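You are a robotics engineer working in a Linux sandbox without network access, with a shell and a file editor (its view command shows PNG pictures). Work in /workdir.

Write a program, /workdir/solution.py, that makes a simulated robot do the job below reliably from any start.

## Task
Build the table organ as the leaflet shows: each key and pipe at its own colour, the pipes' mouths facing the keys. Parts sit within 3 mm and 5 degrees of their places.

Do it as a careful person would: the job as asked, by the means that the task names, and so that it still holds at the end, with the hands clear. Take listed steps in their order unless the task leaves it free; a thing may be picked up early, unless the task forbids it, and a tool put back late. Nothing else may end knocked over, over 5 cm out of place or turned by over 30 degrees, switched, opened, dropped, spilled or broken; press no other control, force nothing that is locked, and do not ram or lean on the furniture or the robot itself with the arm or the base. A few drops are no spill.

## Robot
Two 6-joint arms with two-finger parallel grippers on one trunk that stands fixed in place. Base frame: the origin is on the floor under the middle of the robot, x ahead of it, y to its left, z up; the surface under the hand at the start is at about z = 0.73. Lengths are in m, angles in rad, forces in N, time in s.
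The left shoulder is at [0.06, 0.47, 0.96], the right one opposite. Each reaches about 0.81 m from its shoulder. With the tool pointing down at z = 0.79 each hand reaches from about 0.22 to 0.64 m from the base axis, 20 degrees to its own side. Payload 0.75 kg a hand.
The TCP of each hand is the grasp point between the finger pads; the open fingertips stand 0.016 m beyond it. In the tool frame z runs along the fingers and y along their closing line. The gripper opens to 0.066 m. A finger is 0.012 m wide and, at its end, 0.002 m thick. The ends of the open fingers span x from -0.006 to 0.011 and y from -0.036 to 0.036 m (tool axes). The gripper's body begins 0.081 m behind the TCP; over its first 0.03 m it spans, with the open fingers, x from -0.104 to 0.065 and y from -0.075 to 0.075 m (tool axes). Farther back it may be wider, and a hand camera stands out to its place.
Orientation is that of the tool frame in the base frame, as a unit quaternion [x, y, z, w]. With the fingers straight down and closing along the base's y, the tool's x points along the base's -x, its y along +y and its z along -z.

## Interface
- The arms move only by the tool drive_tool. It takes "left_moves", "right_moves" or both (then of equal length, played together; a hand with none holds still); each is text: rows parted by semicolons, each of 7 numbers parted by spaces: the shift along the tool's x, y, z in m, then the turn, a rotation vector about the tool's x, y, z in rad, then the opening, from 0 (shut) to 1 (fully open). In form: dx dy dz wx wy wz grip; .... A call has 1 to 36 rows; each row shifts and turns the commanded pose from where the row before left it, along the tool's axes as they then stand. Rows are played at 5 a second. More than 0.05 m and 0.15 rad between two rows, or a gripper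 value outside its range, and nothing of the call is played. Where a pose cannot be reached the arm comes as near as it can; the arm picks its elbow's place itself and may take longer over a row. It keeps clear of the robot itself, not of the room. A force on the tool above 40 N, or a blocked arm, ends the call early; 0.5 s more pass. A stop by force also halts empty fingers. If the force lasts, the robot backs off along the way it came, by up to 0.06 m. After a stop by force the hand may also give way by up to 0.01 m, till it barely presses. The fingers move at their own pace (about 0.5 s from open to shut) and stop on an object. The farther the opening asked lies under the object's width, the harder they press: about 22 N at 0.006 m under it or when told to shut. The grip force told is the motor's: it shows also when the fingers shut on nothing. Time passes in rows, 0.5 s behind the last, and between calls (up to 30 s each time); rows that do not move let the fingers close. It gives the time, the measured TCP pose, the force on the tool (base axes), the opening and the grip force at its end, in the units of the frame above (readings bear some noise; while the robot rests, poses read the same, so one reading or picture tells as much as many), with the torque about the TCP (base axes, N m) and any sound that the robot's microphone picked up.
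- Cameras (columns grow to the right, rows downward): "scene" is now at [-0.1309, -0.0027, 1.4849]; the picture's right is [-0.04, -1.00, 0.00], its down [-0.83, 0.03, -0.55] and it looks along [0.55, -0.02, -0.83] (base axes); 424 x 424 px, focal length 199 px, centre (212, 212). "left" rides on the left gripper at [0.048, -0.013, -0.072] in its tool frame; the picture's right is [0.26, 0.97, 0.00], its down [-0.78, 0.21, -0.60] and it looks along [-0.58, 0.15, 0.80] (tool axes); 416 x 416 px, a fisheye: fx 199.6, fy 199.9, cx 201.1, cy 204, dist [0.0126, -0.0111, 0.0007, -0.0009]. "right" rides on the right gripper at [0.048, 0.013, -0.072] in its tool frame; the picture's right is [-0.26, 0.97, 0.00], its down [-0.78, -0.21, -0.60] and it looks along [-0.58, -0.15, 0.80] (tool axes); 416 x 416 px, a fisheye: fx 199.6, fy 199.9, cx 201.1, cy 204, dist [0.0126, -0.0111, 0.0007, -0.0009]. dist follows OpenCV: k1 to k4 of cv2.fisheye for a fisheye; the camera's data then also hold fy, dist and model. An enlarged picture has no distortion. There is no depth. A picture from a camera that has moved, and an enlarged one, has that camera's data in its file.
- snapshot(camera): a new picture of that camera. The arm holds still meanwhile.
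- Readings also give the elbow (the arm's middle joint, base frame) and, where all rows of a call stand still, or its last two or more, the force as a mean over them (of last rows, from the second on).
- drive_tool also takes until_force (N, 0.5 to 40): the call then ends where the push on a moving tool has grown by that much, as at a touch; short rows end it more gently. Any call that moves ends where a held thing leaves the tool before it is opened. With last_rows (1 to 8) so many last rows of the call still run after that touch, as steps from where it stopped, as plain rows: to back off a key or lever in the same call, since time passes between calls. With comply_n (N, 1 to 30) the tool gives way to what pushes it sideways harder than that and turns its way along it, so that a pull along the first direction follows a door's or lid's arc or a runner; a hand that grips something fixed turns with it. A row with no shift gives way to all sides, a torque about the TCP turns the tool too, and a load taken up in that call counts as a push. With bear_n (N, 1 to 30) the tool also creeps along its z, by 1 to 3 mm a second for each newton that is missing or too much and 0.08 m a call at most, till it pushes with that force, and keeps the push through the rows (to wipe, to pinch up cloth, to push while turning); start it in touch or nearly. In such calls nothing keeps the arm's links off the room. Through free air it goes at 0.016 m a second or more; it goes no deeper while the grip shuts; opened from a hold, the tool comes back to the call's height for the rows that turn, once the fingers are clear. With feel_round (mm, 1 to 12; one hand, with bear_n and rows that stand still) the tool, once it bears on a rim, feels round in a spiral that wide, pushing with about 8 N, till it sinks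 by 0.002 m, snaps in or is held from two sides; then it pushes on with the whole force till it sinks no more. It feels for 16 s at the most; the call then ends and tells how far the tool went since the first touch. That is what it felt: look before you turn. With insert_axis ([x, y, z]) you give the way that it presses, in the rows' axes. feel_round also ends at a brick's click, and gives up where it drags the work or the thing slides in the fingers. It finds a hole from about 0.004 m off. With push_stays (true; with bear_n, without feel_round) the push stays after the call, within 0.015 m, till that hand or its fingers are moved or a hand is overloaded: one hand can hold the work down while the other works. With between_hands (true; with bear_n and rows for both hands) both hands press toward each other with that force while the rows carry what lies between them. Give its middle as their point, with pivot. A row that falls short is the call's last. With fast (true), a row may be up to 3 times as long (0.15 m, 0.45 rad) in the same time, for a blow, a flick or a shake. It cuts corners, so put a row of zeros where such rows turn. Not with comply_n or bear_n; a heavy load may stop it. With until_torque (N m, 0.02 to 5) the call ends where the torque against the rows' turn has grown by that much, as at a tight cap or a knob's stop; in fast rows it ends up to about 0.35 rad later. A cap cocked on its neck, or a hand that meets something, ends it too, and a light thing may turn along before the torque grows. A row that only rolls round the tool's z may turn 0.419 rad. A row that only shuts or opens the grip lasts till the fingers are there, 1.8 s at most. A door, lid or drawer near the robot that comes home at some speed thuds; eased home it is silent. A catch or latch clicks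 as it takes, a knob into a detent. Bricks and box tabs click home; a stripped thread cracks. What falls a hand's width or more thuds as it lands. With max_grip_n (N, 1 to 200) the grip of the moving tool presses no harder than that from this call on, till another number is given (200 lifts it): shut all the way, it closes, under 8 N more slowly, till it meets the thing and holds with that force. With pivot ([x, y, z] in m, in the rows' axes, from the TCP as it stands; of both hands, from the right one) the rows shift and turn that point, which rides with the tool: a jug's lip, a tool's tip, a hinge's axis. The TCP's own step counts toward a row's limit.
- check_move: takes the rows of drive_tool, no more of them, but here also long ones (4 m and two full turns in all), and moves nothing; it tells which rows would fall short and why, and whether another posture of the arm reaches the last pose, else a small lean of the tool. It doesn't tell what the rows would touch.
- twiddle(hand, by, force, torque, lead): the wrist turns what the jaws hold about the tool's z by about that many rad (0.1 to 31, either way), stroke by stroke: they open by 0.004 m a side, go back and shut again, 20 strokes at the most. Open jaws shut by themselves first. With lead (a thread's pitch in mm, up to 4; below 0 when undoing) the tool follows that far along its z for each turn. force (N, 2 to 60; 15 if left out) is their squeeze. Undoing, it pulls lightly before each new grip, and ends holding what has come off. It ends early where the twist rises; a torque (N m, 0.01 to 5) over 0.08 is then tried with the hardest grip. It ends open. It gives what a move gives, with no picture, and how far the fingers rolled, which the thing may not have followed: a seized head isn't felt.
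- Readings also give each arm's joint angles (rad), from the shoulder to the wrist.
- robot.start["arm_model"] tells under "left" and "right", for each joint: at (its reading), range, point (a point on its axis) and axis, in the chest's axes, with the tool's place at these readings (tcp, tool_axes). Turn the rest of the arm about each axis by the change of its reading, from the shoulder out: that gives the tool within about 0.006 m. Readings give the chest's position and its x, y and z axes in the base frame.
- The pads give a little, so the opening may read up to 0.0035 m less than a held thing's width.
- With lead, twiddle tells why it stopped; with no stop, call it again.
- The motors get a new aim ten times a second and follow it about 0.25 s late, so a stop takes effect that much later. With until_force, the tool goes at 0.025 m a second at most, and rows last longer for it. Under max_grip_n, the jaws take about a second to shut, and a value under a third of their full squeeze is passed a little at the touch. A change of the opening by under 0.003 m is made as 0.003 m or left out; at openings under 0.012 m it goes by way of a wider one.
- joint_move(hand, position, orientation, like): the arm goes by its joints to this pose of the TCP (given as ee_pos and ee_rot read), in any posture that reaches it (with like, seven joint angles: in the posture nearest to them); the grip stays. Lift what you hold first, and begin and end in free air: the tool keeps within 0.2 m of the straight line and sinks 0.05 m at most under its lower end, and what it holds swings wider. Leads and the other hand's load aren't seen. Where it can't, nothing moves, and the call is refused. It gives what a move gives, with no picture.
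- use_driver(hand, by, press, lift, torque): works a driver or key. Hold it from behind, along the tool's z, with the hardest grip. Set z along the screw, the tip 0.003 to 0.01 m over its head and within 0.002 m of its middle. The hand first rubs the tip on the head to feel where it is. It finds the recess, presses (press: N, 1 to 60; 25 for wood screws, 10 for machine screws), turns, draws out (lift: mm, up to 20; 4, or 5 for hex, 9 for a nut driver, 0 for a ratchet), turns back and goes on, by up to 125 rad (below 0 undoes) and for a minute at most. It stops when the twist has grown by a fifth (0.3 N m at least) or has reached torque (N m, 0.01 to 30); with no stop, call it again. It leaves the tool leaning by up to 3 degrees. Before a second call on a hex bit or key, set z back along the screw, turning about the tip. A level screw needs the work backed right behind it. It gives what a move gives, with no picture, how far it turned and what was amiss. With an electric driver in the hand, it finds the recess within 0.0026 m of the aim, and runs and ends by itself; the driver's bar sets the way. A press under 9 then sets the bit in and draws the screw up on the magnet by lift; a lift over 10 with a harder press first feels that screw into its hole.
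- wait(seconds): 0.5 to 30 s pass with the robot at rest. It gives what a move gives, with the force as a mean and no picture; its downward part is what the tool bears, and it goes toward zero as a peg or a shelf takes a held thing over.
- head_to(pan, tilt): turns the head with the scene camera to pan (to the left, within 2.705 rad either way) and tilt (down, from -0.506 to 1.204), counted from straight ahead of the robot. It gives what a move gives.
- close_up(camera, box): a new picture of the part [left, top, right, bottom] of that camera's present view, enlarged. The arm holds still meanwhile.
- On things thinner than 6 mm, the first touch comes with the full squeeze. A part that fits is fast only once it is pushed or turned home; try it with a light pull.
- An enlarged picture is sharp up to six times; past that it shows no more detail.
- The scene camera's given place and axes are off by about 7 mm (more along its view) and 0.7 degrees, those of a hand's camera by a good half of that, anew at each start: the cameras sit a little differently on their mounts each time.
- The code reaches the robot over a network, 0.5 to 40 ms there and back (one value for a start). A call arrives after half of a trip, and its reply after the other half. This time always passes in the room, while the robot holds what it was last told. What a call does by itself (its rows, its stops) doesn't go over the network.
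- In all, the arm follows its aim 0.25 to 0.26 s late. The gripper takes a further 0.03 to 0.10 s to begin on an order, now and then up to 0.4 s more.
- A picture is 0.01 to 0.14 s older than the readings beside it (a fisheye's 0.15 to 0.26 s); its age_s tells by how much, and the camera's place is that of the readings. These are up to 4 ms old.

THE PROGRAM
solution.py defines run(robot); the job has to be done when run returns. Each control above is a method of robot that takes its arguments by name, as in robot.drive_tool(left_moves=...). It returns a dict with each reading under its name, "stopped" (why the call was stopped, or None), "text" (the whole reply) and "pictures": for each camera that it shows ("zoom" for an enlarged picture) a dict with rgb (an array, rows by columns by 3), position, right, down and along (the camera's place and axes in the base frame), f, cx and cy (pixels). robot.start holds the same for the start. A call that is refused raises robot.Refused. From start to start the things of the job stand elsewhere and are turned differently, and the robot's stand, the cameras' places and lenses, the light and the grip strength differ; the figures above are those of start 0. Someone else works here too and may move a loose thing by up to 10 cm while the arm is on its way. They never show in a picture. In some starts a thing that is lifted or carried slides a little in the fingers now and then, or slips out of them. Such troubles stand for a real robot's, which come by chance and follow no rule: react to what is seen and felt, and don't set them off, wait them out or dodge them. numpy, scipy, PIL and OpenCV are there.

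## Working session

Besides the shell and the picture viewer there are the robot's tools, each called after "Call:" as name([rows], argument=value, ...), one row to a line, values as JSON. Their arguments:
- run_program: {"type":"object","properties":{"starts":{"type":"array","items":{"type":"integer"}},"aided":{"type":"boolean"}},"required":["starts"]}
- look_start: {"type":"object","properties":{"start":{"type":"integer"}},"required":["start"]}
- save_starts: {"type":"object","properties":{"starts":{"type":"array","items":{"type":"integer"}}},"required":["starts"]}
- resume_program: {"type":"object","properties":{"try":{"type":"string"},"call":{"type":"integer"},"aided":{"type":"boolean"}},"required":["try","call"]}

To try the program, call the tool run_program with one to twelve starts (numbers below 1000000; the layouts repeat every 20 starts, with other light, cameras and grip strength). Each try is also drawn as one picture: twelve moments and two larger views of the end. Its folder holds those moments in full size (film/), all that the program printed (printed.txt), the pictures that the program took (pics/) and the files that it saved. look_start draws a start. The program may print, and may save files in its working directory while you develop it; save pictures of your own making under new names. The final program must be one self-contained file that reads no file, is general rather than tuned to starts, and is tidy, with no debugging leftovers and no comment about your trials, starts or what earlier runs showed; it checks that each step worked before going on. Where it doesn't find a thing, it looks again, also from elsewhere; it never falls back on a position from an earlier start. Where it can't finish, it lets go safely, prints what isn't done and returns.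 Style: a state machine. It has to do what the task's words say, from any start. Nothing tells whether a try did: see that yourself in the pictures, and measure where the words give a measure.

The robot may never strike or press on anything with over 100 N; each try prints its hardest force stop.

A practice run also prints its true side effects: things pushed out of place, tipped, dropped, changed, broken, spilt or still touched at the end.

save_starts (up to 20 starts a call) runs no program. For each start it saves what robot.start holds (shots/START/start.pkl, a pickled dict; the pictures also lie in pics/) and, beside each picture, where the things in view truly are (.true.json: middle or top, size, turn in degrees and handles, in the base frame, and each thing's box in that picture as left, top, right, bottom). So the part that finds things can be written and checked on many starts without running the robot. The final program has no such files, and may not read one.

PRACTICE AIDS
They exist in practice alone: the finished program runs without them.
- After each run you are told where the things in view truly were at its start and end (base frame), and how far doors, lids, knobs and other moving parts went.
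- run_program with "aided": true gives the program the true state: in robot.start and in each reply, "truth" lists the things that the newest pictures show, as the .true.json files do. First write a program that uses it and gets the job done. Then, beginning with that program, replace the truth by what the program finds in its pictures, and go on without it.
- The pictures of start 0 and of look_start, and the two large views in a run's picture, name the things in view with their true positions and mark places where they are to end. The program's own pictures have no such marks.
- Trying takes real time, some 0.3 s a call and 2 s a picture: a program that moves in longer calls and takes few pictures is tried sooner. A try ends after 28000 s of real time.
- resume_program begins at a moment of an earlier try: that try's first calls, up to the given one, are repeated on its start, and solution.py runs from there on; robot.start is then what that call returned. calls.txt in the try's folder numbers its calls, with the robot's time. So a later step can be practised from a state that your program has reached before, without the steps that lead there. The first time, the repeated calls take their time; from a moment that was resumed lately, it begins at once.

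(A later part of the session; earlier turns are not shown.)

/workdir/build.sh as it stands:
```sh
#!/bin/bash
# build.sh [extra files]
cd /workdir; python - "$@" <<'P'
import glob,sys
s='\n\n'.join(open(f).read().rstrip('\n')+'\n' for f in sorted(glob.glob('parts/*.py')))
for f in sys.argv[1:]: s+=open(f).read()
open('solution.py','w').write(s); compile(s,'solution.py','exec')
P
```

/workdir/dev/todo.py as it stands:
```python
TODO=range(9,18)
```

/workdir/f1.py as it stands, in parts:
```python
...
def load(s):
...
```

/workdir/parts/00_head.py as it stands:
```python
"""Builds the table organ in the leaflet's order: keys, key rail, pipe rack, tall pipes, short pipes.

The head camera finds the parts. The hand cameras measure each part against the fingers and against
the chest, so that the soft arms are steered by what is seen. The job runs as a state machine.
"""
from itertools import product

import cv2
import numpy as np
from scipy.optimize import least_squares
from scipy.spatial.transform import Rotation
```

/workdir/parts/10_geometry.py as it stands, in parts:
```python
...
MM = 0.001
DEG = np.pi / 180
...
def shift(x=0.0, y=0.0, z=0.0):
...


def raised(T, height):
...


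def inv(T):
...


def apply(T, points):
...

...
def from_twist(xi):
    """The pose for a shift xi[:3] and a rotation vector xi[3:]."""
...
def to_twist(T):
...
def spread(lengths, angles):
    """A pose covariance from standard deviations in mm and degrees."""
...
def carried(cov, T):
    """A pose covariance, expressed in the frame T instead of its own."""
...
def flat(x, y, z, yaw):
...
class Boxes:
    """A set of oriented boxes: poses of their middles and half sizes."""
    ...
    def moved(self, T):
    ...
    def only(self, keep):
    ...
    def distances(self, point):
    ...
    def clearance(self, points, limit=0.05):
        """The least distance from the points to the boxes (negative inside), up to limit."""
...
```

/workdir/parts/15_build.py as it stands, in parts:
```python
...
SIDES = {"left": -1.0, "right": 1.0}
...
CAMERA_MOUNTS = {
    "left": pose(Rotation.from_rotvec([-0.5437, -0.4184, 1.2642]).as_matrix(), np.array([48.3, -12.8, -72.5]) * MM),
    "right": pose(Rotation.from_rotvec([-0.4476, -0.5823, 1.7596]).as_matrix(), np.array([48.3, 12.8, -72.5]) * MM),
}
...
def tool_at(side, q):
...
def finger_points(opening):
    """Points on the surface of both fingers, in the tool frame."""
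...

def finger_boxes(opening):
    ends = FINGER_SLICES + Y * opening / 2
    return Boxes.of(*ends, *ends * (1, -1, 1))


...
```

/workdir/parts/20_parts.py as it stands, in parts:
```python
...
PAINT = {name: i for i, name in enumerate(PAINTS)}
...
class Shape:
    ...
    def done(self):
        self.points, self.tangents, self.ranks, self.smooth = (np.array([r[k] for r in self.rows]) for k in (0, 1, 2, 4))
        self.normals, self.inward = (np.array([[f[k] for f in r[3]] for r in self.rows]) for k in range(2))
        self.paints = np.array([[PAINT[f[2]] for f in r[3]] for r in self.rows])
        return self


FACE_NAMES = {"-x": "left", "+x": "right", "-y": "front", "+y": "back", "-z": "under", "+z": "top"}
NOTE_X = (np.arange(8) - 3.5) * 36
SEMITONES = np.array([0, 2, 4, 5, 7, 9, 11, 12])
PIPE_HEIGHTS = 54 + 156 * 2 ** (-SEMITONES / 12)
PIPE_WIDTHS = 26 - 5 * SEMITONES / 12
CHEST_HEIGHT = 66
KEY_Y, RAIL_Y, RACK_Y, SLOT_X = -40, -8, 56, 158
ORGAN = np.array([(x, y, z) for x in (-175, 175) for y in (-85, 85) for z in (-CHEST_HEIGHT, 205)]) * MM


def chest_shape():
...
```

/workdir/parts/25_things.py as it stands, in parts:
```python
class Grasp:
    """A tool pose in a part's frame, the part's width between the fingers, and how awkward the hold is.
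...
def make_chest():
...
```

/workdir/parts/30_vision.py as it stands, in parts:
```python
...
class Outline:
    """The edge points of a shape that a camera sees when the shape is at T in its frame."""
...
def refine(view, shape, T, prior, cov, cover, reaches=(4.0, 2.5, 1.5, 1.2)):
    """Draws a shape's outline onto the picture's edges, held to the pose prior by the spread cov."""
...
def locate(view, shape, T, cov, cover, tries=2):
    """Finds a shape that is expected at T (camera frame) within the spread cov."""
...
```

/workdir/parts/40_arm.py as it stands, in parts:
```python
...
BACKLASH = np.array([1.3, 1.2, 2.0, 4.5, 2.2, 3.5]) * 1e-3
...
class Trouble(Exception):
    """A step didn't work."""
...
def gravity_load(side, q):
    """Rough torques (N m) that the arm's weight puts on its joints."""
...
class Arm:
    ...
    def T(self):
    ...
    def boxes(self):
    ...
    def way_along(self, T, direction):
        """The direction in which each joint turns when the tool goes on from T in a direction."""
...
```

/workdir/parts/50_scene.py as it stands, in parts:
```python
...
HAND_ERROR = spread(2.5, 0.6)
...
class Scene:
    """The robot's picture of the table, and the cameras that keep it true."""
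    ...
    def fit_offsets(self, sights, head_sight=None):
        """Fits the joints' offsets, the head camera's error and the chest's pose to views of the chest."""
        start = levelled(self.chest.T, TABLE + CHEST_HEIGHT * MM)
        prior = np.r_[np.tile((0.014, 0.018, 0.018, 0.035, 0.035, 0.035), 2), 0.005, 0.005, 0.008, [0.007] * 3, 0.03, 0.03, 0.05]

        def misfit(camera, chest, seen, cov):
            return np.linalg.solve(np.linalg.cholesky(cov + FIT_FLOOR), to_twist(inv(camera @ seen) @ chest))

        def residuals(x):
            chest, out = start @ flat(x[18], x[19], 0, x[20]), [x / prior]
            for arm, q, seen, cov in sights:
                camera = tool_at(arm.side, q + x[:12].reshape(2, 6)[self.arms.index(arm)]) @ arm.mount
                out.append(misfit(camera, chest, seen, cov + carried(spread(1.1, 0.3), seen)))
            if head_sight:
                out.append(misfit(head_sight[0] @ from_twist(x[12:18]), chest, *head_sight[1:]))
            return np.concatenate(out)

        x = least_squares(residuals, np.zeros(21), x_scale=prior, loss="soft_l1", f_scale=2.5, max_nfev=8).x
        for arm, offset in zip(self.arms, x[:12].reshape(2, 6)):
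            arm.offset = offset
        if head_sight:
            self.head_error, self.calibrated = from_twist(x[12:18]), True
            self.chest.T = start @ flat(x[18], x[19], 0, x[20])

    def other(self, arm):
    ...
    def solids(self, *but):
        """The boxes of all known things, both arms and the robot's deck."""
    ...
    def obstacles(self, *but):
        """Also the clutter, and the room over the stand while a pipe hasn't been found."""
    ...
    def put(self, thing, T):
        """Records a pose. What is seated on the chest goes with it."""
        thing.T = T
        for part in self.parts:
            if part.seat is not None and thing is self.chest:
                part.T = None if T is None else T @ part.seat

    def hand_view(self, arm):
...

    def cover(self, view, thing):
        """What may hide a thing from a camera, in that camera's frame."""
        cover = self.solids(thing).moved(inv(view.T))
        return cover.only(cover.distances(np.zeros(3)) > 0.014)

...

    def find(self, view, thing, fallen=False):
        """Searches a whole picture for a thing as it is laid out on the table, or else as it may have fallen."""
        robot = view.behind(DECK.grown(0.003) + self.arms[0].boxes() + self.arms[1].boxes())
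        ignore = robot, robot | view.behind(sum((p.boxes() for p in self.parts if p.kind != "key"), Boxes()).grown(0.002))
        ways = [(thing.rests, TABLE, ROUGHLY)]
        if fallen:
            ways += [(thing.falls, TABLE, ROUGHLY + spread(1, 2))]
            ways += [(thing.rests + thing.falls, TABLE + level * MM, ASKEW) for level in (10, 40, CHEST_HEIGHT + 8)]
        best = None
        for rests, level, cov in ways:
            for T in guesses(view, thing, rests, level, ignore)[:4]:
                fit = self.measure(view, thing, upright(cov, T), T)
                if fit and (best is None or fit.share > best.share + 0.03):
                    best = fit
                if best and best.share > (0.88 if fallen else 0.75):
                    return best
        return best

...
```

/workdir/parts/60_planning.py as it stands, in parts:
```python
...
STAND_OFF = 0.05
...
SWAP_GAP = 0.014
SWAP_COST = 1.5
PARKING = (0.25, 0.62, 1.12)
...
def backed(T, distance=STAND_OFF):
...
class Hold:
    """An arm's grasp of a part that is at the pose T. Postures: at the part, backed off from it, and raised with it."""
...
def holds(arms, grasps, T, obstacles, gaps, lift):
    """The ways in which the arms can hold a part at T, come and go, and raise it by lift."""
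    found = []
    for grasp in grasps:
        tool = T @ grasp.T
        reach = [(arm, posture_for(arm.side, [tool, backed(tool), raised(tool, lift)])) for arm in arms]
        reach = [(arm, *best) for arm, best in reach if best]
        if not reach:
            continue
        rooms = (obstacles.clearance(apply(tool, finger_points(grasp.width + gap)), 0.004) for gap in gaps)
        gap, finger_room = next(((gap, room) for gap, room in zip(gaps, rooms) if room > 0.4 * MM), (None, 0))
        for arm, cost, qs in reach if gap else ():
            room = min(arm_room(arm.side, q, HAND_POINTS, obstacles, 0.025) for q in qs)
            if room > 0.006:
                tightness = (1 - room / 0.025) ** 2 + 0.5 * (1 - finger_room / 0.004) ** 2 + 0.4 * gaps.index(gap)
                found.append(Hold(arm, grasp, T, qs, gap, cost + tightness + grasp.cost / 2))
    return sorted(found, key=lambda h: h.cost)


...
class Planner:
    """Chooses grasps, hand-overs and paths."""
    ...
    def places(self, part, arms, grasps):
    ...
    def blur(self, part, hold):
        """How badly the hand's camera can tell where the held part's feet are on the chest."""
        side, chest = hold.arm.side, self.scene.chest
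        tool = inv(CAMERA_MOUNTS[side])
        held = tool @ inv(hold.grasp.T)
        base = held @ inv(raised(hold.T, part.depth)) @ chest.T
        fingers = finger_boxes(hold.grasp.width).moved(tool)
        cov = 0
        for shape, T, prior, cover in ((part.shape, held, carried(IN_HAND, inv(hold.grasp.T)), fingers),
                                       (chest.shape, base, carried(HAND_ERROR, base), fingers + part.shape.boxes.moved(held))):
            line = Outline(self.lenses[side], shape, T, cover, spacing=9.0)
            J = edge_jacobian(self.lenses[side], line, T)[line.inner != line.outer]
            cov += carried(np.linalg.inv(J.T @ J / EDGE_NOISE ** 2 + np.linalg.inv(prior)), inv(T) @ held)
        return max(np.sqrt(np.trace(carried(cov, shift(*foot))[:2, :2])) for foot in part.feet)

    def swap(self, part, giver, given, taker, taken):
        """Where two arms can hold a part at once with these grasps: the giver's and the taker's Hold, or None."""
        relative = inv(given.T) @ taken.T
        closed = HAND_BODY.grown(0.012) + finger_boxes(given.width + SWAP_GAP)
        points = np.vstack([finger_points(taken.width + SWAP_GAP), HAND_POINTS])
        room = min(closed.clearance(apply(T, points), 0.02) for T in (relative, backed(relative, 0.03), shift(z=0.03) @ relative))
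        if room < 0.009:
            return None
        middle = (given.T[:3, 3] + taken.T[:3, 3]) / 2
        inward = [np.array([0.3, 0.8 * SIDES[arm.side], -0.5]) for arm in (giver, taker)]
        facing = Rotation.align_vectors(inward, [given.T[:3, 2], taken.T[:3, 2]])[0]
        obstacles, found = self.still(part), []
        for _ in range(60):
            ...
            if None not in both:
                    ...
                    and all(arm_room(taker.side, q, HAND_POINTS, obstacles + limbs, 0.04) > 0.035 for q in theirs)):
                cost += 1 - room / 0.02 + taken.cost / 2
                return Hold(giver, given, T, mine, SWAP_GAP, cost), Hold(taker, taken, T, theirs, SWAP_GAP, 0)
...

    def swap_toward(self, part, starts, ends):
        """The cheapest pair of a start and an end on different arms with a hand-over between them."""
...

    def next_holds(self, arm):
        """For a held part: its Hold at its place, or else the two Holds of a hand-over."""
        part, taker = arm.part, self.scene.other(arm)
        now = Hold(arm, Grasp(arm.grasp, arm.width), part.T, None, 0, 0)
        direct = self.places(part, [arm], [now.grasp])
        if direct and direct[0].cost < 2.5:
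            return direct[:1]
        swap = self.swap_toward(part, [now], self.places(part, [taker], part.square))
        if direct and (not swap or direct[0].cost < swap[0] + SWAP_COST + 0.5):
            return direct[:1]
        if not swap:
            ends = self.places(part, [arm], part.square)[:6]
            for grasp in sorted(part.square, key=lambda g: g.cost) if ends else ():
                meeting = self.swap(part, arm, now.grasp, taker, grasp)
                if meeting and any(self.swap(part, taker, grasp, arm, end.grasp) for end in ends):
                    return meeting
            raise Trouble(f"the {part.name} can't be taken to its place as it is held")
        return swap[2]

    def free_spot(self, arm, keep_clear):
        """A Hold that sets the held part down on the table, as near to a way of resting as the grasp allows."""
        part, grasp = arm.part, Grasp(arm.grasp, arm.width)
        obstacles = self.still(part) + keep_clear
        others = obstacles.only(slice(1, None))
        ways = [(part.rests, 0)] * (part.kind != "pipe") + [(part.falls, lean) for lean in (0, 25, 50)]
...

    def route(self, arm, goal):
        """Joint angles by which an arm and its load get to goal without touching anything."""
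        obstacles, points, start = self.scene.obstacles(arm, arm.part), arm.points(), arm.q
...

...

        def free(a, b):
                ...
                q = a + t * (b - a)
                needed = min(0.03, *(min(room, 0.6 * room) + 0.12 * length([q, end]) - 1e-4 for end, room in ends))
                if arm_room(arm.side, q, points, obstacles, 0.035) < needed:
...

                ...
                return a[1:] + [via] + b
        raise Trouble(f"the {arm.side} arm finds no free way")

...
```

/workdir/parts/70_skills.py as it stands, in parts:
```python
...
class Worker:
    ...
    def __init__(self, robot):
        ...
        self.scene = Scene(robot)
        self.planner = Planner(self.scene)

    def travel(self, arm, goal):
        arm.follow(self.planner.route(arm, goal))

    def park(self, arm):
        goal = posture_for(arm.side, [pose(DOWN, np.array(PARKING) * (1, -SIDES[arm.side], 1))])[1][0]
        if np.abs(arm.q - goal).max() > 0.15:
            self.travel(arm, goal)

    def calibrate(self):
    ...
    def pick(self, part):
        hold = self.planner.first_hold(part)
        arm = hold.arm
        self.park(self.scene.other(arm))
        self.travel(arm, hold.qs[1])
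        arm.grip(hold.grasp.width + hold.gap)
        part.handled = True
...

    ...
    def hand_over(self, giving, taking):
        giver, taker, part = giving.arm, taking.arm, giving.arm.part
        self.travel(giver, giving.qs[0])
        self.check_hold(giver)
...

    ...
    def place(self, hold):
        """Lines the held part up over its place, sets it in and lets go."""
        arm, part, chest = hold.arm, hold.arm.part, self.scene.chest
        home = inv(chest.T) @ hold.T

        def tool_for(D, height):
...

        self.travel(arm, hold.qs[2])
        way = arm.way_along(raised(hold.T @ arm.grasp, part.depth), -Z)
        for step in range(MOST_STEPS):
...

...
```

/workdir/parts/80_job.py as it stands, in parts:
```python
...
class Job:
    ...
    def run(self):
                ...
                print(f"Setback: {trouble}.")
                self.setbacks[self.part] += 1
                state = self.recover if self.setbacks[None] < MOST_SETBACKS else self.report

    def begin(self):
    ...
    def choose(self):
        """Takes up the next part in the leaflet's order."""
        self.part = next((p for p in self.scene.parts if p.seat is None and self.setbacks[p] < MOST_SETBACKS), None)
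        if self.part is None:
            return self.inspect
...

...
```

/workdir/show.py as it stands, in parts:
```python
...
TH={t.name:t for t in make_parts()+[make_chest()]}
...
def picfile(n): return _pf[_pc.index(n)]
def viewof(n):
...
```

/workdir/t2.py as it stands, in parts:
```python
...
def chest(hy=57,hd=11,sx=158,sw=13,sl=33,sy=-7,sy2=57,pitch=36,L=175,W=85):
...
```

```bash
cd /workdir && python - <<'E'
p='parts/20_parts.py'; s=open(p).read()
s=s.replace("PIPE_WIDTHS = 26 - 5 * SEMITONES / 12","PIPE_WIDTHS = 26 - 0.8 * np.arange(8)")
s=s.replace('''        self.paints = np.array([[PAINT[f[2]] for f in r[3]] for r in self.rows])
        return self
''','''        self.paints = np.array([[PAINT[f[2]] for f in r[3]] for r in self.rows])
        return self

    def joined(self, other, T, edges):
        """This shape with the solids, and perhaps the edges, of another one at T."""
        both = copy(self)
        both.boxes = self.boxes + other.boxes.moved(T)
        if edges:
            added = {"points": apply(T, other.points), "ranks": other.ranks, "smooth": other.smooth, "paints": other.paints}
            added.update({name: getattr(other, name) @ T[:3, :3].T for name in ("tangents", "normals", "inward")})
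            for name, values in added.items():
                setattr(both, name, np.concatenate([getattr(self, name), values]))
        return both
''')
open(p,'w').write(s)
p='parts/00_head.py'; s=open(p).read()
s=s.replace("from itertools","from copy import copy\nfrom itertools")
open(p,'w').write(s)
p='parts/50_scene.py'; s=open(p).read()
a=s.index("    def cover(self"); b=s.index("    def find(self")
s=s[:a]+'''    def riders(self, thing):
        return [part for part in self.parts if part.seat is not None and thing is self.chest]

    def shape_of(self, thing):
        """The chest is seen with what is seated on it, and the pipe rack adds to its edges."""
        shape = thing.shape
        for part in self.riders(thing):
            shape = shape.joined(part.shape, part.seat, part.name == "pipe rack")
        return shape

    def cover(self, view, thing):
        """What else may hide a thing from a camera, in that camera's frame."""
        cover = self.solids(thing, *self.riders(thing)).moved(inv(view.T))
        return cover.only(cover.distances(np.zeros(3)) > 0.014)

    def measure(self, view, thing, cov, T=None, least=0.5, in_hand=False):
        """Fits a thing that is expected at T (else where it was last seen). The fit's pose is in the base frame."""
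        seen_at = inv(view.T) @ (thing.T if T is None else T)
        cov = cov if in_hand else cov + carried(view.cov, seen_at)
        fit = locate(view, self.shape_of(thing), seen_at, cov, self.cover(view, thing))
        fit.T = view.T @ fit.T
        return fit if fit.share >= least and fit.found >= 20 else None

    def in_sight(self, view, thing):
        line = Outline(view, self.shape_of(thing), inv(view.T) @ thing.T, self.cover(view, thing))
        return (line.inner != line.outer).sum() > 35

'''+s[b:]
s=s.replace('''        for part in self.parts:
            if part.seat is not None and thing is self.chest:
                part.T = None if T is None else T @ part.seat
''','''        for part in self.riders(thing):
            part.T = None if T is None else T @ part.seat
''')
open(p,'w').write(s)
E
cat > kin.py <<'E'
import sys; runs=sys.argv[1:]; rows=[]
for rn in runs:
    sys.argv=['x',rn]
    exec(open('show.py').read().split("if __name__")[0])
    # replay play
    st={s:[None,np.zeros(6),False] for s in SIDES}; at={}
    for side,cmd,b,r,has,call,force in L['moves']:
        st[side][1]=np.clip(st[side][1]-(r-b),-BACKLASH,BACKLASH); st[side][0]=r; st[side][2]=has; at[call]={s:(v[0],v[1].copy(),v[2],force) for s,v in st.items()}
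    calls=np.array(sorted(at)); truth=None; rackseat=False; seen=set()
    for f in L['fits']:
        if f['name']=='chest' and f['truth'] is not None: truth=f['truth'][0]
        if f['name'].endswith(' pipe') and f['cov'] is not None and any(m[4] for m in L['moves'] if m[5]==f['pic']-1): rackseat=True
        if f['name']!='chest' or truth is None or f['pic'] in seen: continue
        side=os.path.basename(picfile(f['pic']))[:-4].split('_')[1]
        if side not in SIDES: continue
        if abs(np.linalg.norm(f['T0'][:3,3]))<0.45 and np.linalg.norm((inv(f['cam'])@truth)[:3,3]-f['T0'][:3,3])>0.04: continue
        seen.add(f['pic']); v=viewof(f['pic']); sh=TH['chest'].shape; c=Boxes(*f['cover'])
        if rackseat:
            sh=sh.joined(TH['pipe rack'].shape,TH['pipe rack'].homes[0],True)
            P=f['T0']@TH['pipe rack'].homes[0]@TH['pipe rack'].shape.boxes.T
            c=c.only(np.array([np.linalg.norm(P[:,:3,3]-T[:3,3],axis=1).min()>0.004 for T in c.T]))
        fit=locate(v,sh,f['T0'],carried(spread(5,1.5),f['T0']),c,tries=3)
        read,play,has,force=at[calls[calls<f['pic']].max()][side]
        if fit.share>0.8 and fit.found>60: rows.append(dict(run=rn,pic=f['pic'],side=side,read=read,play=play,has=has,seen=fit.T,info=fit.info,cam=f['cam'],truth=truth,share=fit.share,found=fit.found))
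pickle.dump(rows,open('tmp/kin.pkl','wb')); print(len(rows))
E
python kin.py 13 14 15 17
cat > kin2.py <<'E'
exec(open('lib.py').read())
R=pickle.load(open('tmp/kin.pkl','rb')); U=np.r_[[MM]*3,[DEG]*3]; last=None
for r in R:
    if last is not None and r['side']==last['side'] and np.abs(r['read']-last['read']).max()<0.25: continue
    last=r; cam=r['truth']@inv(r['seen']); m=CAMERA_MOUNTS[r['side']]
    E=(cam@inv(m))@inv(r['cam']@inv(m)); tcp=(r['cam']@inv(m))[:3,3]
    print(r['run'],r['pic'],r['side'][0],r['read'].round(1),'dTCP',((apply(E,tcp)-tcp)/MM).round(0),'rot',(to_twist(E)[3:]/DEG).round(1),r['found'])
E
python kin2.py | tail -42
```

```text
136
13 22 l [ 0.8  0.8  0.8 -0.   1.4 -1.3] dTCP [-4.  7.  2.] rot [-0.7  1.  -2.5] 302
13 26 l [ 0.9 -0.   2.2 -0.3  0.3  1.8] dTCP [ 1.  9. -1.] rot [-0.  -0.8  0.2] 195
13 33 r [ 0.6  0.3  1.8  0.   0.6 -0. ] dTCP [-2.  2. -1.] rot [ 1.8 -0.8 -1.3] 192
13 36 r [ 0.7  0.5  1.4 -0.   1.1  1.3] dTCP [-5.  0.  1.] rot [-0.9 -0.8 -0.7] 251
13 40 r [ 0.7  0.2  2.3  0.1 -0.2  2.5] dTCP [-5.  1. -1.] rot [ 0.5  0.5 -0.5] 251
13 45 r [ 0.6  0.3  1.8  0.   0.6 -1.4] dTCP [-2.  3. -0.] rot [-0.1 -0.1  0.5] 280
13 73 r [ 1.   0.7  1.4 -0.7  0.9  1.3] dTCP [-5. -1. -1.] rot [ 0.1 -0.2 -0.3] 218
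13 128 r [0.7 0.8 1.  0.  1.4 0.7] dTCP [-5. -0. -0.] rot [ 0.1 -0.2  0.2] 158
13 181 r [ 0.7  0.7  1.3 -0.   1.2  0.7] dTCP [-4. -2. -0.] rot [-0.2 -0.5 -0.1] 63
14 22 l [ 0.8  0.8  0.8 -0.   1.4 -1.3] dTCP [-5.  5. -2.] rot [-0.7  1.  -2.4] 299
14 33 r [ 0.6  0.3  1.8  0.   0.6 -0.1] dTCP [-2.  1. -1.] rot [ 1.8 -0.7 -1.4] 192
14 36 r [ 0.7  0.5  1.4 -0.   1.1  1.3] dTCP [-4.  1. -1.] rot [-0.8 -0.7 -0.6] 250
14 40 r [ 0.7  0.2  2.3  0.1 -0.3  2.5] dTCP [-5.  2. -3.] rot [ 0.6  0.3 -0.3] 255
14 45 r [ 0.6  0.3  1.8  0.   0.6 -1.4] dTCP [-1.  5. -1.] rot [-0.2 -0.1  0.6] 279
14 75 r [ 1.2  1.1  0.6 -0.8  1.2  1.4] dTCP [-4. -0. -2.] rot [-0.3 -0.1  0.1] 198
15 25 l [ 0.8  0.8  0.8 -0.   1.4 -1.3] dTCP [-5.  6. -2.] rot [-0.6  1.1 -2.5] 302
15 37 r [ 0.6  0.3  1.8  0.   0.6 -0. ] dTCP [-2.  1. -1.] rot [ 1.8 -0.8 -1.3] 196
15 40 r [ 0.7  0.5  1.4 -0.   1.1  1.3] dTCP [-5.  2. -1.] rot [-0.9 -0.7 -0.7] 252
15 44 r [ 0.7  0.2  2.3  0.1 -0.3  2.5] dTCP [-5.  2. -3.] rot [ 0.4  0.3 -0.1] 251
15 49 r [ 0.6  0.3  1.8  0.   0.6 -1.5] dTCP [-1.  5. -1.] rot [ 0.  -0.1  0.5] 279
15 87 r [0.7 0.9 0.9 0.2 1.3 2.2] dTCP [-6.  1. -2.] rot [ 0.1 -0.   0.2] 167
15 107 r [ 0.8  0.7  1.2 -0.   0.8  2.3] dTCP [-5. -2. -3.] rot [-0.1  0.1 -0.1] 170
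15 138 r [ 0.8  0.7  1.4 -0.3  0.6  2.6] dTCP [-5. -2. -2.] rot [-0.1  0.  -0.1] 166
15 225 r [ 0.9  0.7  1.5 -0.7  0.4  2.9] dTCP [-5. -2. -2.] rot [-0.1 -0.2  0.1] 170
15 230 r [ 0.8  0.7  1.4 -0.3  0.6  2.5] dTCP [-5. -3. -3.] rot [-0.2 -0.1 -0.2] 177
15 432 r [ 0.5  0.9  1.   0.8  1.  -1.5] dTCP [ -3.  -0. -22.] rot [-1.  -2.1 -1.4] 68
17 25 l [ 0.8  0.8  0.8 -0.   1.4 -1.3] dTCP [-4.  6.  0.] rot [-0.7  1.  -2.4] 300
17 36 r [ 0.6  0.3  1.8  0.   0.6 -0. ] dTCP [-2.  1.  1.] rot [ 1.8 -0.7 -1.4] 192
17 39 r [ 0.7  0.5  1.4 -0.   1.1  1.3] dTCP [-5.  2.  1.] rot [-0.8 -0.8 -0.5] 251
17 43 r [ 0.7  0.2  2.3  0.1 -0.3  2.5] dTCP [-5.  1. -2.] rot [ 0.4  0.4 -0.3] 255
17 48 r [ 0.6  0.3  1.8  0.   0.6 -1.5] dTCP [-2.  4.  0.] rot [-0.2 -0.1  0.7] 281
17 82 r [0.5 0.9 1.1 0.8 1.  1.6] dTCP [-5. -2. -1.] rot [-0.4  0.1 -0.1] 185
17 126 l [ 0.8  0.7  0.7 -0.4  1.3  0.9] dTCP [-11.   0.  -4.] rot [-0.9 -0.1 -2.1] 185
17 178 l [ 0.8  0.7  1.  -0.7  1.   1.1] dTCP [-7.  5. -4.] rot [-0.7  0.5 -1.5] 80
17 223 l [0.5 0.8 0.8 0.8 1.2 1.9] dTCP [-0.  6.  4.] rot [-2.3 -1.4  0.1] 180
17 275 l [ 1.   0.8  1.1 -1.6  1.  -1.3] dTCP [-10.   7.  -4.] rot [2.2 0.3 0.1] 73
17 328 l [ 1.   0.9  1.1 -1.9  1.1 -1.1] dTCP [-4.  9. -8.] rot [2.5 1.  1. ] 63
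17 338 l [ 1.   1.   1.  -2.1  1.2 -0.9] dTCP [ -2.  10. -10.] rot [2.2 0.8 2.1] 79
17 437 l [0.5 0.9 0.8 1.5 1.  1.5] dTCP [3. 5. 3.] rot [-1.1 -1.3  1.5] 70
17 490 r [0.5 0.8 0.8 0.8 1.2 1.8] dTCP [-4.  0. -1.] rot [-0.6  0.2 -0.4] 231
17 585 r [0.4 0.8 1.1 0.9 1.  1.6] dTCP [-3. -1. -1.] rot [-0.3  0.4 -0.5] 303
17 800 r [0.3 0.7 1.3 1.  1.1 1.3] dTCP [-4. -1. -1.] rot [-0.3  0.2 -0.3] 199
```

```bash
cd /workdir && cat > kin3.py <<'E'
exec(open('lib.py').read())
R=pickle.load(open('tmp/kin.pkl','rb')); U=np.r_[[MM]*3,[DEG]*3]
S=[]; last=None
for r in R:
    if (r['run'],r['pic'])==('15',432): continue
    if last is not None and r['side']==last['side'] and np.abs(r['read']-last['read']).max()<0.06: continue
    last=r; S.append(r); r['load']=gravity_load(r['side'],r['read'])
    r['W']=np.linalg.inv(np.linalg.cholesky(np.linalg.inv(r['info']+np.linalg.inv(spread(30,10)))+carried(spread(0.7,0.15),r['seen'])))
MT={'left':from_twist(np.array([-3.3,-2.1,-3.5,2.1,-0.6,5.4])*1e-3),'right':from_twist(np.array([0.1,-1.,-3.2,-4.2,2.1,1.7])*1e-3)}
def run(side,use):
    D=[r for r in S if r['side']==side]
    sd=np.r_[[.03]*6,np.array([0,.01,.01,.03,.03,.03])*('comp' in use)+1e-9,[.004*('mount' in use)+1e-9]*3,[.01*('mount' in use)+1e-9]*3,[.005*('base' in use)+1e-9]*3,[.005*('base' in use)+1e-9]*3,[3.*('play' in use)+1e-9]*6,np.array([0,0,0,1,1,1])*.01*('gplay' in use)+1e-9]
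    def errs(x):
        x=x*sd
        for r in D:
            q=r['read']+r['play']*(1+x[24:30])+x[:6]+x[6:12]*r['load']+x[30:36]*np.tanh(r['load']/0.1)
            cam=from_twist(x[18:24])@tool_at(side,q)@CAMERA_MOUNTS[side]@MT[side]@from_twist(x[12:18])
            yield r,cam,to_twist(inv(cam@r['seen'])@r['truth'])
    f=lambda x:np.concatenate([x]+[r['W']@e for r,c,e in errs(x)])
    o=least_squares(f,np.zeros(36),loss='soft_l1',f_scale=2); x=o.x*sd
    print(side,use,len(D),'cost %.0f'%o.cost,'off',(x[:6]*1e3).round(0),*(['comp',(x[6:12]*1e3).round(1)] if 'comp' in use else []),*(['mount',(x[12:18]*1e3).round(1)] if 'mount' in use else []),*(['base',(x[18:24]*1e3).round(1)] if 'base' in use else []),*(['play',x[24:30].round(1)] if 'play' in use else []),*(['gplay',(x[30:]*1e3).round(1)] if 'gplay' in use else []))
    return [(r,(r['W']@e)) for r,c,e in errs(o.x)]
for side in SIDES:
    for use in ([],['comp'],['mount'],['base'],['gplay'],['play'],['comp','mount','base','play','gplay']): E=run(side,use)
    if side=='left':
        for r,e in E: print('   ',r['run'],r['pic'],r['read'].round(1),r['load'].round(1),e.round(1))
E
python kin3.py
```

```text
left [] 24 cost 221 off [-17. -24.  33.  53. -23. -46.]
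left ['comp'] 24 cost 192 off [-18. -35.  33.  53. -21. -46.] comp [-0.   1.1 -0.5 13.8 -3.6 -7.2]
left ['mount'] 24 cost 202 off [-17. -18.  26.  52. -19. -42.] mount [ 0.1  0.5 -1.4 -1.3 -6.3  0.2]
left ['base'] 24 cost 134 off [-18.  -0.  -3.  53. -18. -48.] base [-0.4  4.9 -2.5  1.6 -6.4  0.9]
left ['gplay'] 24 cost 202 off [-18. -24.  33.  53. -22. -46.] gplay [ 0.  -0.  -0.   4.6 -2.2 -1.8]
left ['play'] 24 cost 193 off [-17. -25.  36.  54. -24. -44.] play [-1.2 -1.3  0.  -0.6 -0.3 -1.5]
left ['comp', 'mount', 'base', 'play', 'gplay'] 24 cost 102 off [-16.   0.  21.  50. -18. -40.] comp [-0.  -0.2 -5.  25.8  9.5  5.5] mount [ 0.  -0.1 -0.4  3.  -4.   1.7] base [ 1.5  3.  -2.4 -1.5 -7.2 -0.1] play [-1.3 -1.2 -0.7 -0.8 -0.4 -0.7] gplay [-0.  -0.  -0.  -9.1 -2.2  5.7]
    13 22 [ 0.8  0.8  0.8 -0.   1.4 -1.3] [ 0.   9.7  4.  -0.2  0.1 -0. ] [ 0.6  0.6 -1.8 -1.3 -0.4 -0.6]
    13 26 [ 0.9 -0.   2.2 -0.3  0.3  1.8] [0.  4.9 3.8 0.2 0.4 0.1] [-0.6  2.3 -0.4 -0.2 -0.9 -1.8]
    14 22 [ 0.8  0.8  0.8 -0.   1.4 -1.3] [ 0.   9.7  4.  -0.2  0.1 -0. ] [ 0.8  0.4 -2.4 -0.3 -0.3 -0.3]
    15 25 [ 0.8  0.8  0.8 -0.   1.4 -1.3] [ 0.   9.7  4.  -0.2  0.1 -0. ] [ 0.5 -0.1 -2.7 -0.9 -0.5  0.1]
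    17 25 [ 0.8  0.8  0.8 -0.   1.4 -1.3] [ 0.   9.7  4.  -0.2  0.1 -0. ] [ 0.2  0.8 -0.2 -0.8  0.8 -0.7]
    17 126 [ 0.8  0.7  0.7 -0.4  1.3  0.9] [0.  9.7 4.3 0.4 0.4 0. ] [1.2 1.1 0.3 1.5 0.3 0. ]
    17 140 [ 0.8  0.7  0.9 -0.5  1.1  1. ] [ 0.   9.7  4.3  0.4  0.3 -0. ] [-0.4 -1.3 -4.   5.   1.1  3.3]
    17 145 [ 0.8  0.7  0.7 -0.5  1.3  0.9] [ 0.   9.6  4.3  0.4  0.4 -0. ] [ 0.8 -0.1 -1.4  1.   0.2  0.4]
    17 150 [ 0.8  0.7  0.8 -0.5  1.2  0.9] [ 0.   9.7  4.3  0.4  0.3 -0. ] [-0.1  1.1 -0.4  0.9  0.1  0.6]
    17 159 [ 0.8  0.7  0.9 -0.6  1.1  1. ] [ 0.   9.6  4.3  0.4  0.3 -0. ] [-0.8 -1.5 -4.4  5.6  0.9  2.9]
    17 164 [ 0.8  0.7  0.8 -0.5  1.2  0.9] [ 0.   9.5  4.3  0.4  0.4 -0. ] [ 0.2  0.1 -0.1  2.   0.2 -0.1]
    17 169 [ 0.8  0.7  0.9 -0.6  1.2  1. ] [ 0.   9.6  4.3  0.5  0.3 -0. ] [-1.   0.9 -0.   1.1 -0.3  0.3]
    17 178 [ 0.8  0.7  1.  -0.7  1.   1.1] [0.  9.5 4.3 0.5 0.3 0. ] [-0.6  0.4  0.6  0.8 -0.5 -0.4]
    17 223 [0.5 0.8 0.8 0.8 1.2 1.9] [ 0.   9.8  4.1 -0.4  0.1 -0. ] [-0.1  0.6  0.7 -0.1 -1.1  0.8]
    17 237 [0.5 0.9 0.9 0.8 1.1 1.8] [ 0.   9.9  4.  -0.4  0.1 -0. ] [-0.6  1.2  1.3 -0.8  1.  -0.4]
    17 241 [0.4 0.7 1.  0.8 1.1 1.7] [ 0.   9.4  4.  -0.4  0.1 -0. ] [-0.5 -0.7  0.6 -1.6 -0.2 -0.8]
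    17 275 [ 1.   0.8  1.1 -1.6  1.  -1.3] [ 0.   9.7  4.1  0.6 -0.2  0. ] [-1.5 -0.9  1.   4.3  0.4  0.9]
    17 294 [ 1.   0.8  1.1 -1.6  1.  -1.3] [ 0.   9.8  4.   0.6 -0.2  0. ] [-0.9 -1.4  0.2  3.3  1.   0.1]
    17 309 [ 1.   0.8  1.1 -1.7  1.  -1.2] [ 0.   9.8  4.   0.6 -0.3  0. ] [-1.  -0.5 -0.6  0.8 -0.2 -1.1]
    17 328 [ 1.   0.9  1.1 -1.9  1.1 -1.1] [ 0.  10.   4.   0.6 -0.3  0. ] [-1.3  0.1 -0.2  0.8 -0.6 -0.7]
    17 333 [ 1.   1.   1.  -2.   1.2 -1. ] [ 0.  10.1  3.9  0.6 -0.4 -0. ] [-0.6  0.9  0.1  0.2  0.2  0. ]
    17 338 [ 1.   1.   1.  -2.1  1.2 -0.9] [ 0.  10.2  3.9  0.6 -0.4  0. ] [-0.   1.   0.4  0.1  0.5  0. ]
    17 437 [0.5 0.9 0.8 1.5 1.  1.5] [ 0.  10.3  4.2 -0.6 -0.1 -0. ] [ 1.6  0.3  0.2 -0.9  1.7 -0.1]
    17 455 [0.5 0.9 1.1 1.6 1.1 1.3] [ 0.   9.9  3.9 -0.6 -0.2 -0. ] [ 0.5  0.7 -4.6  1.1  3.5  0. ]
right [] 59 cost 296 off [ -2.  -8.  18.   8. -27.  17.]
right ['comp'] 59 cost 267 off [ -2. -13.  32.   7. -26.  16.] comp [-0.   0.5 -3.6 -4.8 -9.9 48.7]
right ['mount'] 59 cost 252 off [ -2.  -7.  15.  10. -25.  14.] mount [-0.5  0.5  0.1 -2.2  2.4  3.9]
right ['base'] 59 cost 196 off [ -3.  -2.   9.  11. -23.  18.] base [ 5.  -3.6 -3.6 -2.1 -8.1  1.8]
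right ['gplay'] 59 cost 279 off [ -2.  -8.  19.   7. -27.  16.] gplay [ 0.   0.  -0.  -1.9 -1.2  7.3]
right ['play'] 59 cost 182 off [ -1.  -9.  18.   7. -26.  18.] play [-1.1 -1.3 -1.2 -1.1 -1.  -1.2]
right ['comp', 'mount', 'base', 'play', 'gplay'] 59 cost 68 off [ -1.  -4.  13.  12. -23.  16.] comp [-0.  -0.2 -0.5 -3.3 -5.4  7.4] mount [ 0.3  0.6 -0.3 -3.   0.2  2.2] base [ 4.  -3.7 -4.2 -2.5 -5.9  1.5] play [-1.2 -1.2 -1.1 -1.  -1.1 -0.9] gplay [-0.  -0.  -0.  -0.2 -0.2  0.1]
```

```bash
cd /workdir && cat > tmp/a.py <<'E'
import sys; sys.argv=['x','17']
exec(open('show.py').read().split("if __name__")[0])
for f in L['fits']:
    if 15<f['pic']<55 and f['name']=='chest': print(f['pic'],os.path.basename(picfile(f['pic'])),'%.2f'%f['share'],f['found'],f['ok'],(to_twist(inv(f['T0'])@f['T'])/np.r_[[MM]*3,[DEG]*3]).round(1))
E
python tmp/a.py; sed -n 16,54p runs/017_start5/calls.txt | awk '{printf "%s:%s ",$1,$4}'
```

```text
20 023_left.png 0.72 133 True [  6.9 -16.4 -26.9  -1.1   1.8  -0.1]
25 029_left.png 0.89 297 True [ 10.1  -2.9 -17.8   0.7   0.6   2.5]
29 034_left.png 0.77 186 True [ 14.9 -17.5 -17.7  -1.    0.1  -0.3]
36 042_right.png 0.98 194 True [ 10.  -17.3 -21.5  -1.1  -1.9   1.4]
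39 046_right.png 0.99 252 True [  6.2 -12.3 -16.   -1.2   0.7   0.5]
43 051_right.png 0.98 255 True [  7.7 -10.  -14.6  -0.1  -0.5   0.4]
48 057_right.png 0.96 280 True [ 10.5 -11.5 -15.8  -0.6   0.1  -0.7]
53 063_zoom.png 0.99 528 True [-0.   0.1 -0.2  0.  -0.   0. ]
16:joint_move 17:joint_move 18:joint_move 19:wait 20:snapshot 21:joint_move 22:joint_move 23:joint_move 24:wait 25:snapshot 26:joint_move 27:joint_move 28:wait 29:snapshot 30:joint_move 31:joint_move 32:joint_move 33:joint_move 34:joint_move 35:wait 36:snapshot 37:joint_move 38:wait 39:snapshot 40:joint_move 41:joint_move 42:wait 43:snapshot 44:joint_move 45:joint_move 46:joint_move 47:wait 48:snapshot 49:joint_move 50:joint_move 51:wait 52:wait 53:close_up 54:close_up 
```

```bash
cd /workdir && python show.py 17 20,25,29 3
```

```text
(no output)
```

View /workdir/tmp/show.png

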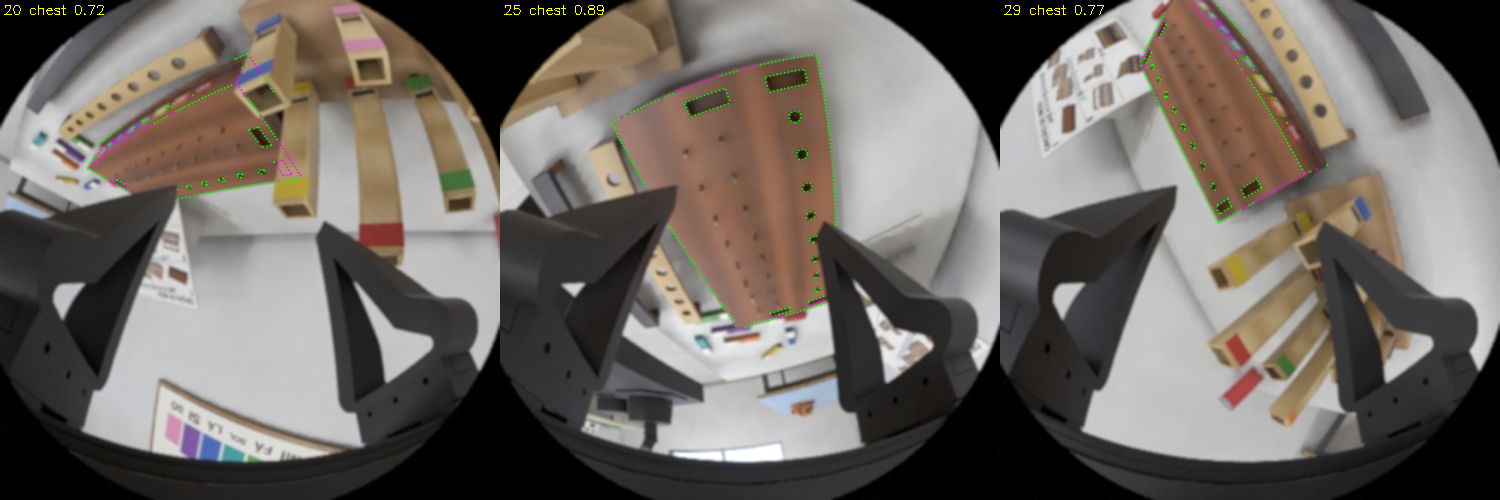

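```bash
cd /workdir && cat > tmp/a.py <<'E'
import sys; sys.argv=['x','17']
exec(open('show.py').read().split("if __name__")[0])
st={s:[None,np.zeros(6)] for s in SIDES}; at={}
for side,cmd,b,r,has,call,force in L['moves']:
    st[side][1]=np.clip(st[side][1]-(r-b),-BACKLASH,BACKLASH); st[side][0]=r; at[call]={s:(v[0],v[1].copy()) for s,v in st.items()}
calls=np.array(sorted(at))
MT={'left':from_twist(np.array([-3.3,-2.1,-3.5,2.1,-0.6,5.4])*1e-3),'right':from_twist(np.array([0.1,-1.,-3.2,-4.2,2.1,1.7])*1e-3)}
class A: pass
sc=Scene.__new__(Scene); sc.arms=[A(),A()]; sc.chest=make_chest()
for a,s in zip(sc.arms,SIDES): a.side=s; a.mount=CAMERA_MOUNTS[s]@MT[s]
import scipy.optimize as so
for k in (1,0):
  sights=[]
  for f in L['fits']:
    if 15<f['pic']<55 and f['name']=='chest':
        v=viewof(f['pic']); fit=refine(v,sc.chest.shape,f['T'],f['T0'],f['cov'],Boxes(*f['cover']))
        if v.dist is None: hs=(v.read,fit.T,fit.cov); break
        side=os.path.basename(picfile(f['pic']))[:-4].split('_')[1]; r,p=at[calls[calls<f['pic']].max()][side]
        sights.append((sc.arms[side=='right'],r+k*p,fit.T,fit.cov))
  for nf,loss in ((8,'soft_l1'),(50,'soft_l1'),(8,'linear')):
    def least_squares(f,x,**kw):
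        kw.update(max_nfev=nf,loss=loss); o=so.least_squares(f,x,**kw); print(k,nf,loss,o.nfev,'cost %.1f'%o.cost,end=' '); return o
    sc.chest.T=flat(0.493,-0.05,0.796,-np.pi/2); t=time.time(); sc.fit_offsets(sights,hs)
    print([(a.offset*1e3).round(0) for a in sc.arms],(sc.chest.T[:2,3]*1e3).round(1),'%.2fs'%(time.time()-t))
E
python tmp/a.py
```

```text
1 8 soft_l1 8 cost 277.7 [array([-4., -3., -2.,  2., -3.,  0.]), array([ -2.,  -0.,  -4.,   9., -12.,  10.])] [501.2 -46.9] 0.16s
1 50 soft_l1 27 cost 17.7 [array([-14., -10.,  11.,  50., -23., -46.]), array([ -9., -13.,  20.,  10., -28.,  11.])] [495.4 -53.7] 0.55s
1 8 linear 6 cost 18.7 [array([-14., -10.,  11.,  50., -23., -46.]), array([ -9., -12.,  20.,  10., -28.,  11.])] [495.5 -53.5] 0.15s
0 8 soft_l1 8 cost 324.7 [array([-4., -3., -2.,  1., -2.,  0.]), array([ -2.,  -1.,  -5.,   9., -12.,   8.])] [502.1 -47. ] 0.14s
0 50 soft_l1 24 cost 14.0 [array([-16.,  -9.,   9.,  51., -22., -47.]), array([-10., -12.,  18.,  11., -27.,   8.])] [496.  -53.6] 0.45s
0 8 linear 6 cost 14.7 [array([-16.,  -9.,   8.,  51., -22., -47.]), array([-10., -11.,  17.,  11., -26.,   8.])] [496.1 -53.5] 0.12s
```

```bash
cd /workdir && python - <<'E'
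p='parts/50_scene.py'; s=open(p).read()
s=s.replace('''        x = least_squares(residuals, np.zeros(21), x_scale=prior, loss="soft_l1", f_scale=2.5, max_nfev=8).x
''','''        x = np.zeros(21)
        for loss in ("linear", "soft_l1"):
            x = least_squares(residuals, x, x_scale=prior, loss=loss, f_scale=2.5, ftol=1e-4).x
''')
open(p,'w').write(s)

p='parts/15_build.py'; s=open(p).read()
s=s.replace('''def finger_boxes(opening):''','''def finger_track(opening, length):
    """The fingers' points, and those that their tips pass on the way in."""
    points = finger_points(opening)
    tips = points[points[:, 2] > 0.011]
    return np.vstack([points] + [tips - Z * back for back in np.linspace(0, length, 6)[1:]])


def finger_boxes(opening):''')
open(p,'w').write(s)

p='parts/60_planning.py'; s=open(p).read()
s=s.replace("SWAP_COST = 1.5","SWAP_COST = 1.1")
s=s.replace('''        if not reach:
            continue
        rooms = (obstacles.clearance(apply(tool, finger_points(grasp.width + gap)), 0.004) for gap in gaps)
''','''        if not reach or obstacles.clearance(apply(backed(tool), finger_points(grasp.width + gaps[0])), 0.01) < 0.005:
            continue
        rooms = (obstacles.clearance(apply(tool, finger_track(grasp.width + gap, STAND_OFF)), 0.004) for gap in gaps)
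''')
s=s.replace("(chest.shape, base, carried(HAND_ERROR, base)","(self.scene.shape_of(chest), base, carried(HAND_ERROR, base)")
s=s.replace('''        room = min(closed.clearance(apply(T, points), 0.02) for T in (relative, backed(relative, 0.03), shift(z=0.03) @ relative))
        if room < 0.009:''','''        room = min(closed.clearance(apply(T, points), 0.03) for T in (relative, backed(relative, 0.03), shift(z=0.03) @ relative))
        if room < 0.014:''')
s=s.replace("cost += 1 - room / 0.02 + taken.cost / 2","cost += 1 - room / 0.03 + taken.cost / 2")
a=s.index("    def next_holds(self"); b=s.index("    def free_spot(self")
s=s[:a]+'''    def next_holds(self, arm):
        """For a held part: its Hold at its place, or else the two Holds of a hand-over, which may be the first of two."""
        part, taker = arm.part, self.scene.other(arm)
        now = Hold(arm, Grasp(arm.grasp, arm.width, arm.planned.cost), part.T, None, 0, 0)
        options = [(hold.cost - KEEP_BONUS, [hold]) for hold in self.places(part, [arm], [now.grasp])[:1]]

        def worth(least):
            return all(cost > least for cost, _ in options)

        if worth(SWAP_COST):
            swap = self.swap_toward(part, [now], self.places(part, [taker], part.square))
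            options += [(swap[0] + SWAP_COST, swap[2])] if swap else []
        ends = self.places(part, [arm], part.square)[:6] if worth(2 * SWAP_COST + 1) else []
        for grasp in sorted(part.square, key=lambda g: g.cost) if ends else ():
            meeting = self.swap(part, arm, now.grasp, taker, grasp)
            end = meeting and next((end for end in ends if self.swap(part, taker, grasp, arm, end.grasp)), None)
            if end:
                options.append((end.cost + 2 * SWAP_COST + 1, meeting))
                break
        if not options:
            raise Trouble(f"the {part.name} can't be taken to its place as it is held")
        return min(options, key=lambda option: option[0])[1]

'''+s[b:]
s=s.replace("SWAP_COST = 1.1\n","SWAP_COST = 1.1\nKEEP_BONUS = 0.5\n")
s=s.replace('''    def route(self, arm, goal):
        """Joint angles by which an arm and its load get to goal without touching anything."""''','''    def route(self, arm, goal, widening=0.12):
        """Joint angles by which an arm and its load get to goal with a berth that widens away from both ends."""''')
s=s.replace("min(room, 0.6 * room) + 0.12 * length","min(room, 0.6 * room) + widening * length")
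s=s.replace('''        raise Trouble(f"the {arm.side} arm finds no free way")''','''        if widening > 0.05:
            return self.route(arm, goal, 0.03)
        raise Trouble(f"the {arm.side} arm finds no free way")''')
open(p,'w').write(s)

p='parts/70_skills.py'; s=open(p).read()
s=s.replace('''        self.planner = Planner(self.scene)

''','''        self.planner = Planner(self.scene)
        self.trying = None

    def shun(self):
        """Makes the grasp that was being tried less attractive, so that in time another one is chosen."""
        if self.trying:
            self.trying.cost += 1.5
        self.trying = None

''',1)
s=s.replace('''        arm = hold.arm
        self.park(self.scene.other(arm))
''','''        arm, self.trying = hold.arm, hold.grasp
        self.park(self.scene.other(arm))
''')
s=s.replace('''        giver, taker, part = giving.arm, taking.arm, giving.arm.part
''','''        giver, taker, part, self.trying = giving.arm, taking.arm, giving.arm.part, taking.grasp
''')
s=s.replace('''        arm, part, chest = hold.arm, hold.arm.part, self.scene.chest
        home = inv(chest.T) @ hold.T
''','''        arm, part, chest, self.trying = hold.arm, hold.arm.part, self.scene.chest, hold.arm.planned
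        home = inv(chest.T) @ hold.T
''')
s=s.replace('''        self.travel(arm, hold.qs[2])
        way = arm.way_along(raised(hold.T @ arm.grasp''','''        self.park(self.scene.other(arm))
        self.travel(arm, hold.qs[2])
        way = arm.way_along(raised(hold.T @ arm.grasp''')
open(p,'w').write(s)
p='parts/80_job.py'; s=open(p).read()
s=s.replace('''                self.setbacks[self.part] += 1
''','''                self.setbacks[self.part] += 1
                self.worker.shun()
''')
open(p,'w').write(s)
E
cat f2.py
```

```text
exec(open('lib.py').read())
class FR:
    def __init__(s,n): s.start=pickle.load(open(f'shots/{n}/start.pkl','rb'))
def world(s):
    w=Worker(FR(s)); sc=w.scene; t={}
    for f in glob.glob(f'shots/{s}/pics/*.true.json'):
        d=json.load(open(f)); d=d if isinstance(d,list) else d.get('things',d)
        for x in d: t[x['name']]=x
    W=truthposes(t.values()); P=sc.parts; sc.chest.T=levelled(W['organ wind chest'],.796); P[8].T=levelled(W['black key rail'],.73); P[9].T=levelled(W['pipe rack board'],.73)
    for i,c in enumerate(COLOURS): P[i].T=levelled(W[c+' organ key'],.73) if c+' organ key' in W else None
    a,b=W['orange lipped organ pipe'][:3,3],W['yellow lipped organ pipe'][:3,3]; d=b-a; sc.stand.T=flat(*((a+b)/2)[:2],0.73,np.arctan2(d[1],d[0]))@shift(y=-0.0355)
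    for c,(x,y) in dict(orange=(-87,37),green=(-29,37),red=(29,37),yellow=(87,37),purple=(-87,-37),teal=(-29,-37),pink=(29,-37),blue=(87,-37)).items():
        n=c+' lipped organ pipe'; P[10+COLOURS.index(c)].T=flat(*apply(sc.stand.T,[x*MM,y*MM,.006]),yaw_of(W[n]) if n in W else yaw_of(sc.stand.T))
    sc.clutter=Boxes()
    for a in sc.arms: a.read=posture_for(a.side,[pose(DOWN,np.array(PARKING)*(1,-SIDES[a.side],1))])[1][0]
    return w
if __name__=='__main__':
  for s in map(int,sys.argv[1:]):
    w=world(s); sc=w.scene; row=[]; t0=time.time(); worst=0
    for p in sc.parts:
        if p.T is None: row.append('?'); continue
        A=w.planner.picks(p); B=w.planner.places(p,sc.arms,p.grasps); c=('p' if not A else '')+('X' if not B else '')
        if not c:
            h=w.planner.first_hold(p); c='.' if any(b.arm is h.arm and b.grasp is h.grasp for b in B) else 'h'; worst=max(worst,B[0].cost,A[0].cost)
        row.append(c); p.T=sc.chest.T@p.homes[0]
    print('%2d'%s,sc.chest.T[:2,3].round(2),'%4d'%(yaw_of(sc.chest.T)/DEG),''.join(row[:8]),''.join(row[8:10]),''.join(row[10:]),'stand',sc.stand.T[:2,3].round(2),int(yaw_of(sc.stand.T)/DEG),'worst %.1f %.0fs'%(worst,time.time()-t0),flush=True)
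```

```bash
cd /workdir && sed -i 's/w.planner.places(p,sc.arms,p.grasps)/w.planner.places(p,sc.arms,p.square)/; s/b.grasp is h.grasp for/b.grasp is h.grasp.square for/; s/row.append(c); p.T=sc.chest.T@p.homes\[0\]/row.append(c); p.T=sc.chest.T@p.homes[0]; p.seat=p.homes[0]/' f2.py && python - <<'E'
p='parts/80_job.py'; s=open(p).read()
s=s.replace('''        """Takes up the next part in the leaflet's order."""
''','''        """Takes up the next part in the leaflet's order."""
        self.worker.trying = None
''')
open(p,'w').write(s)
E
echo "TODO=range(18)" > dev/todo.py; ./build.sh dev/debug.py dev/todo.py; (OMP_NUM_THREADS=1 nohup python f2.py $(seq 0 19) > tmp/f2.txt 2>&1 &) ; sleep 45; cat tmp/f2.txt
```

```text
 0 [ 0.5  -0.03]   87 ......hh .. h.h..... stand [0.41 0.3 ] -88 worst 0.9 25s
```

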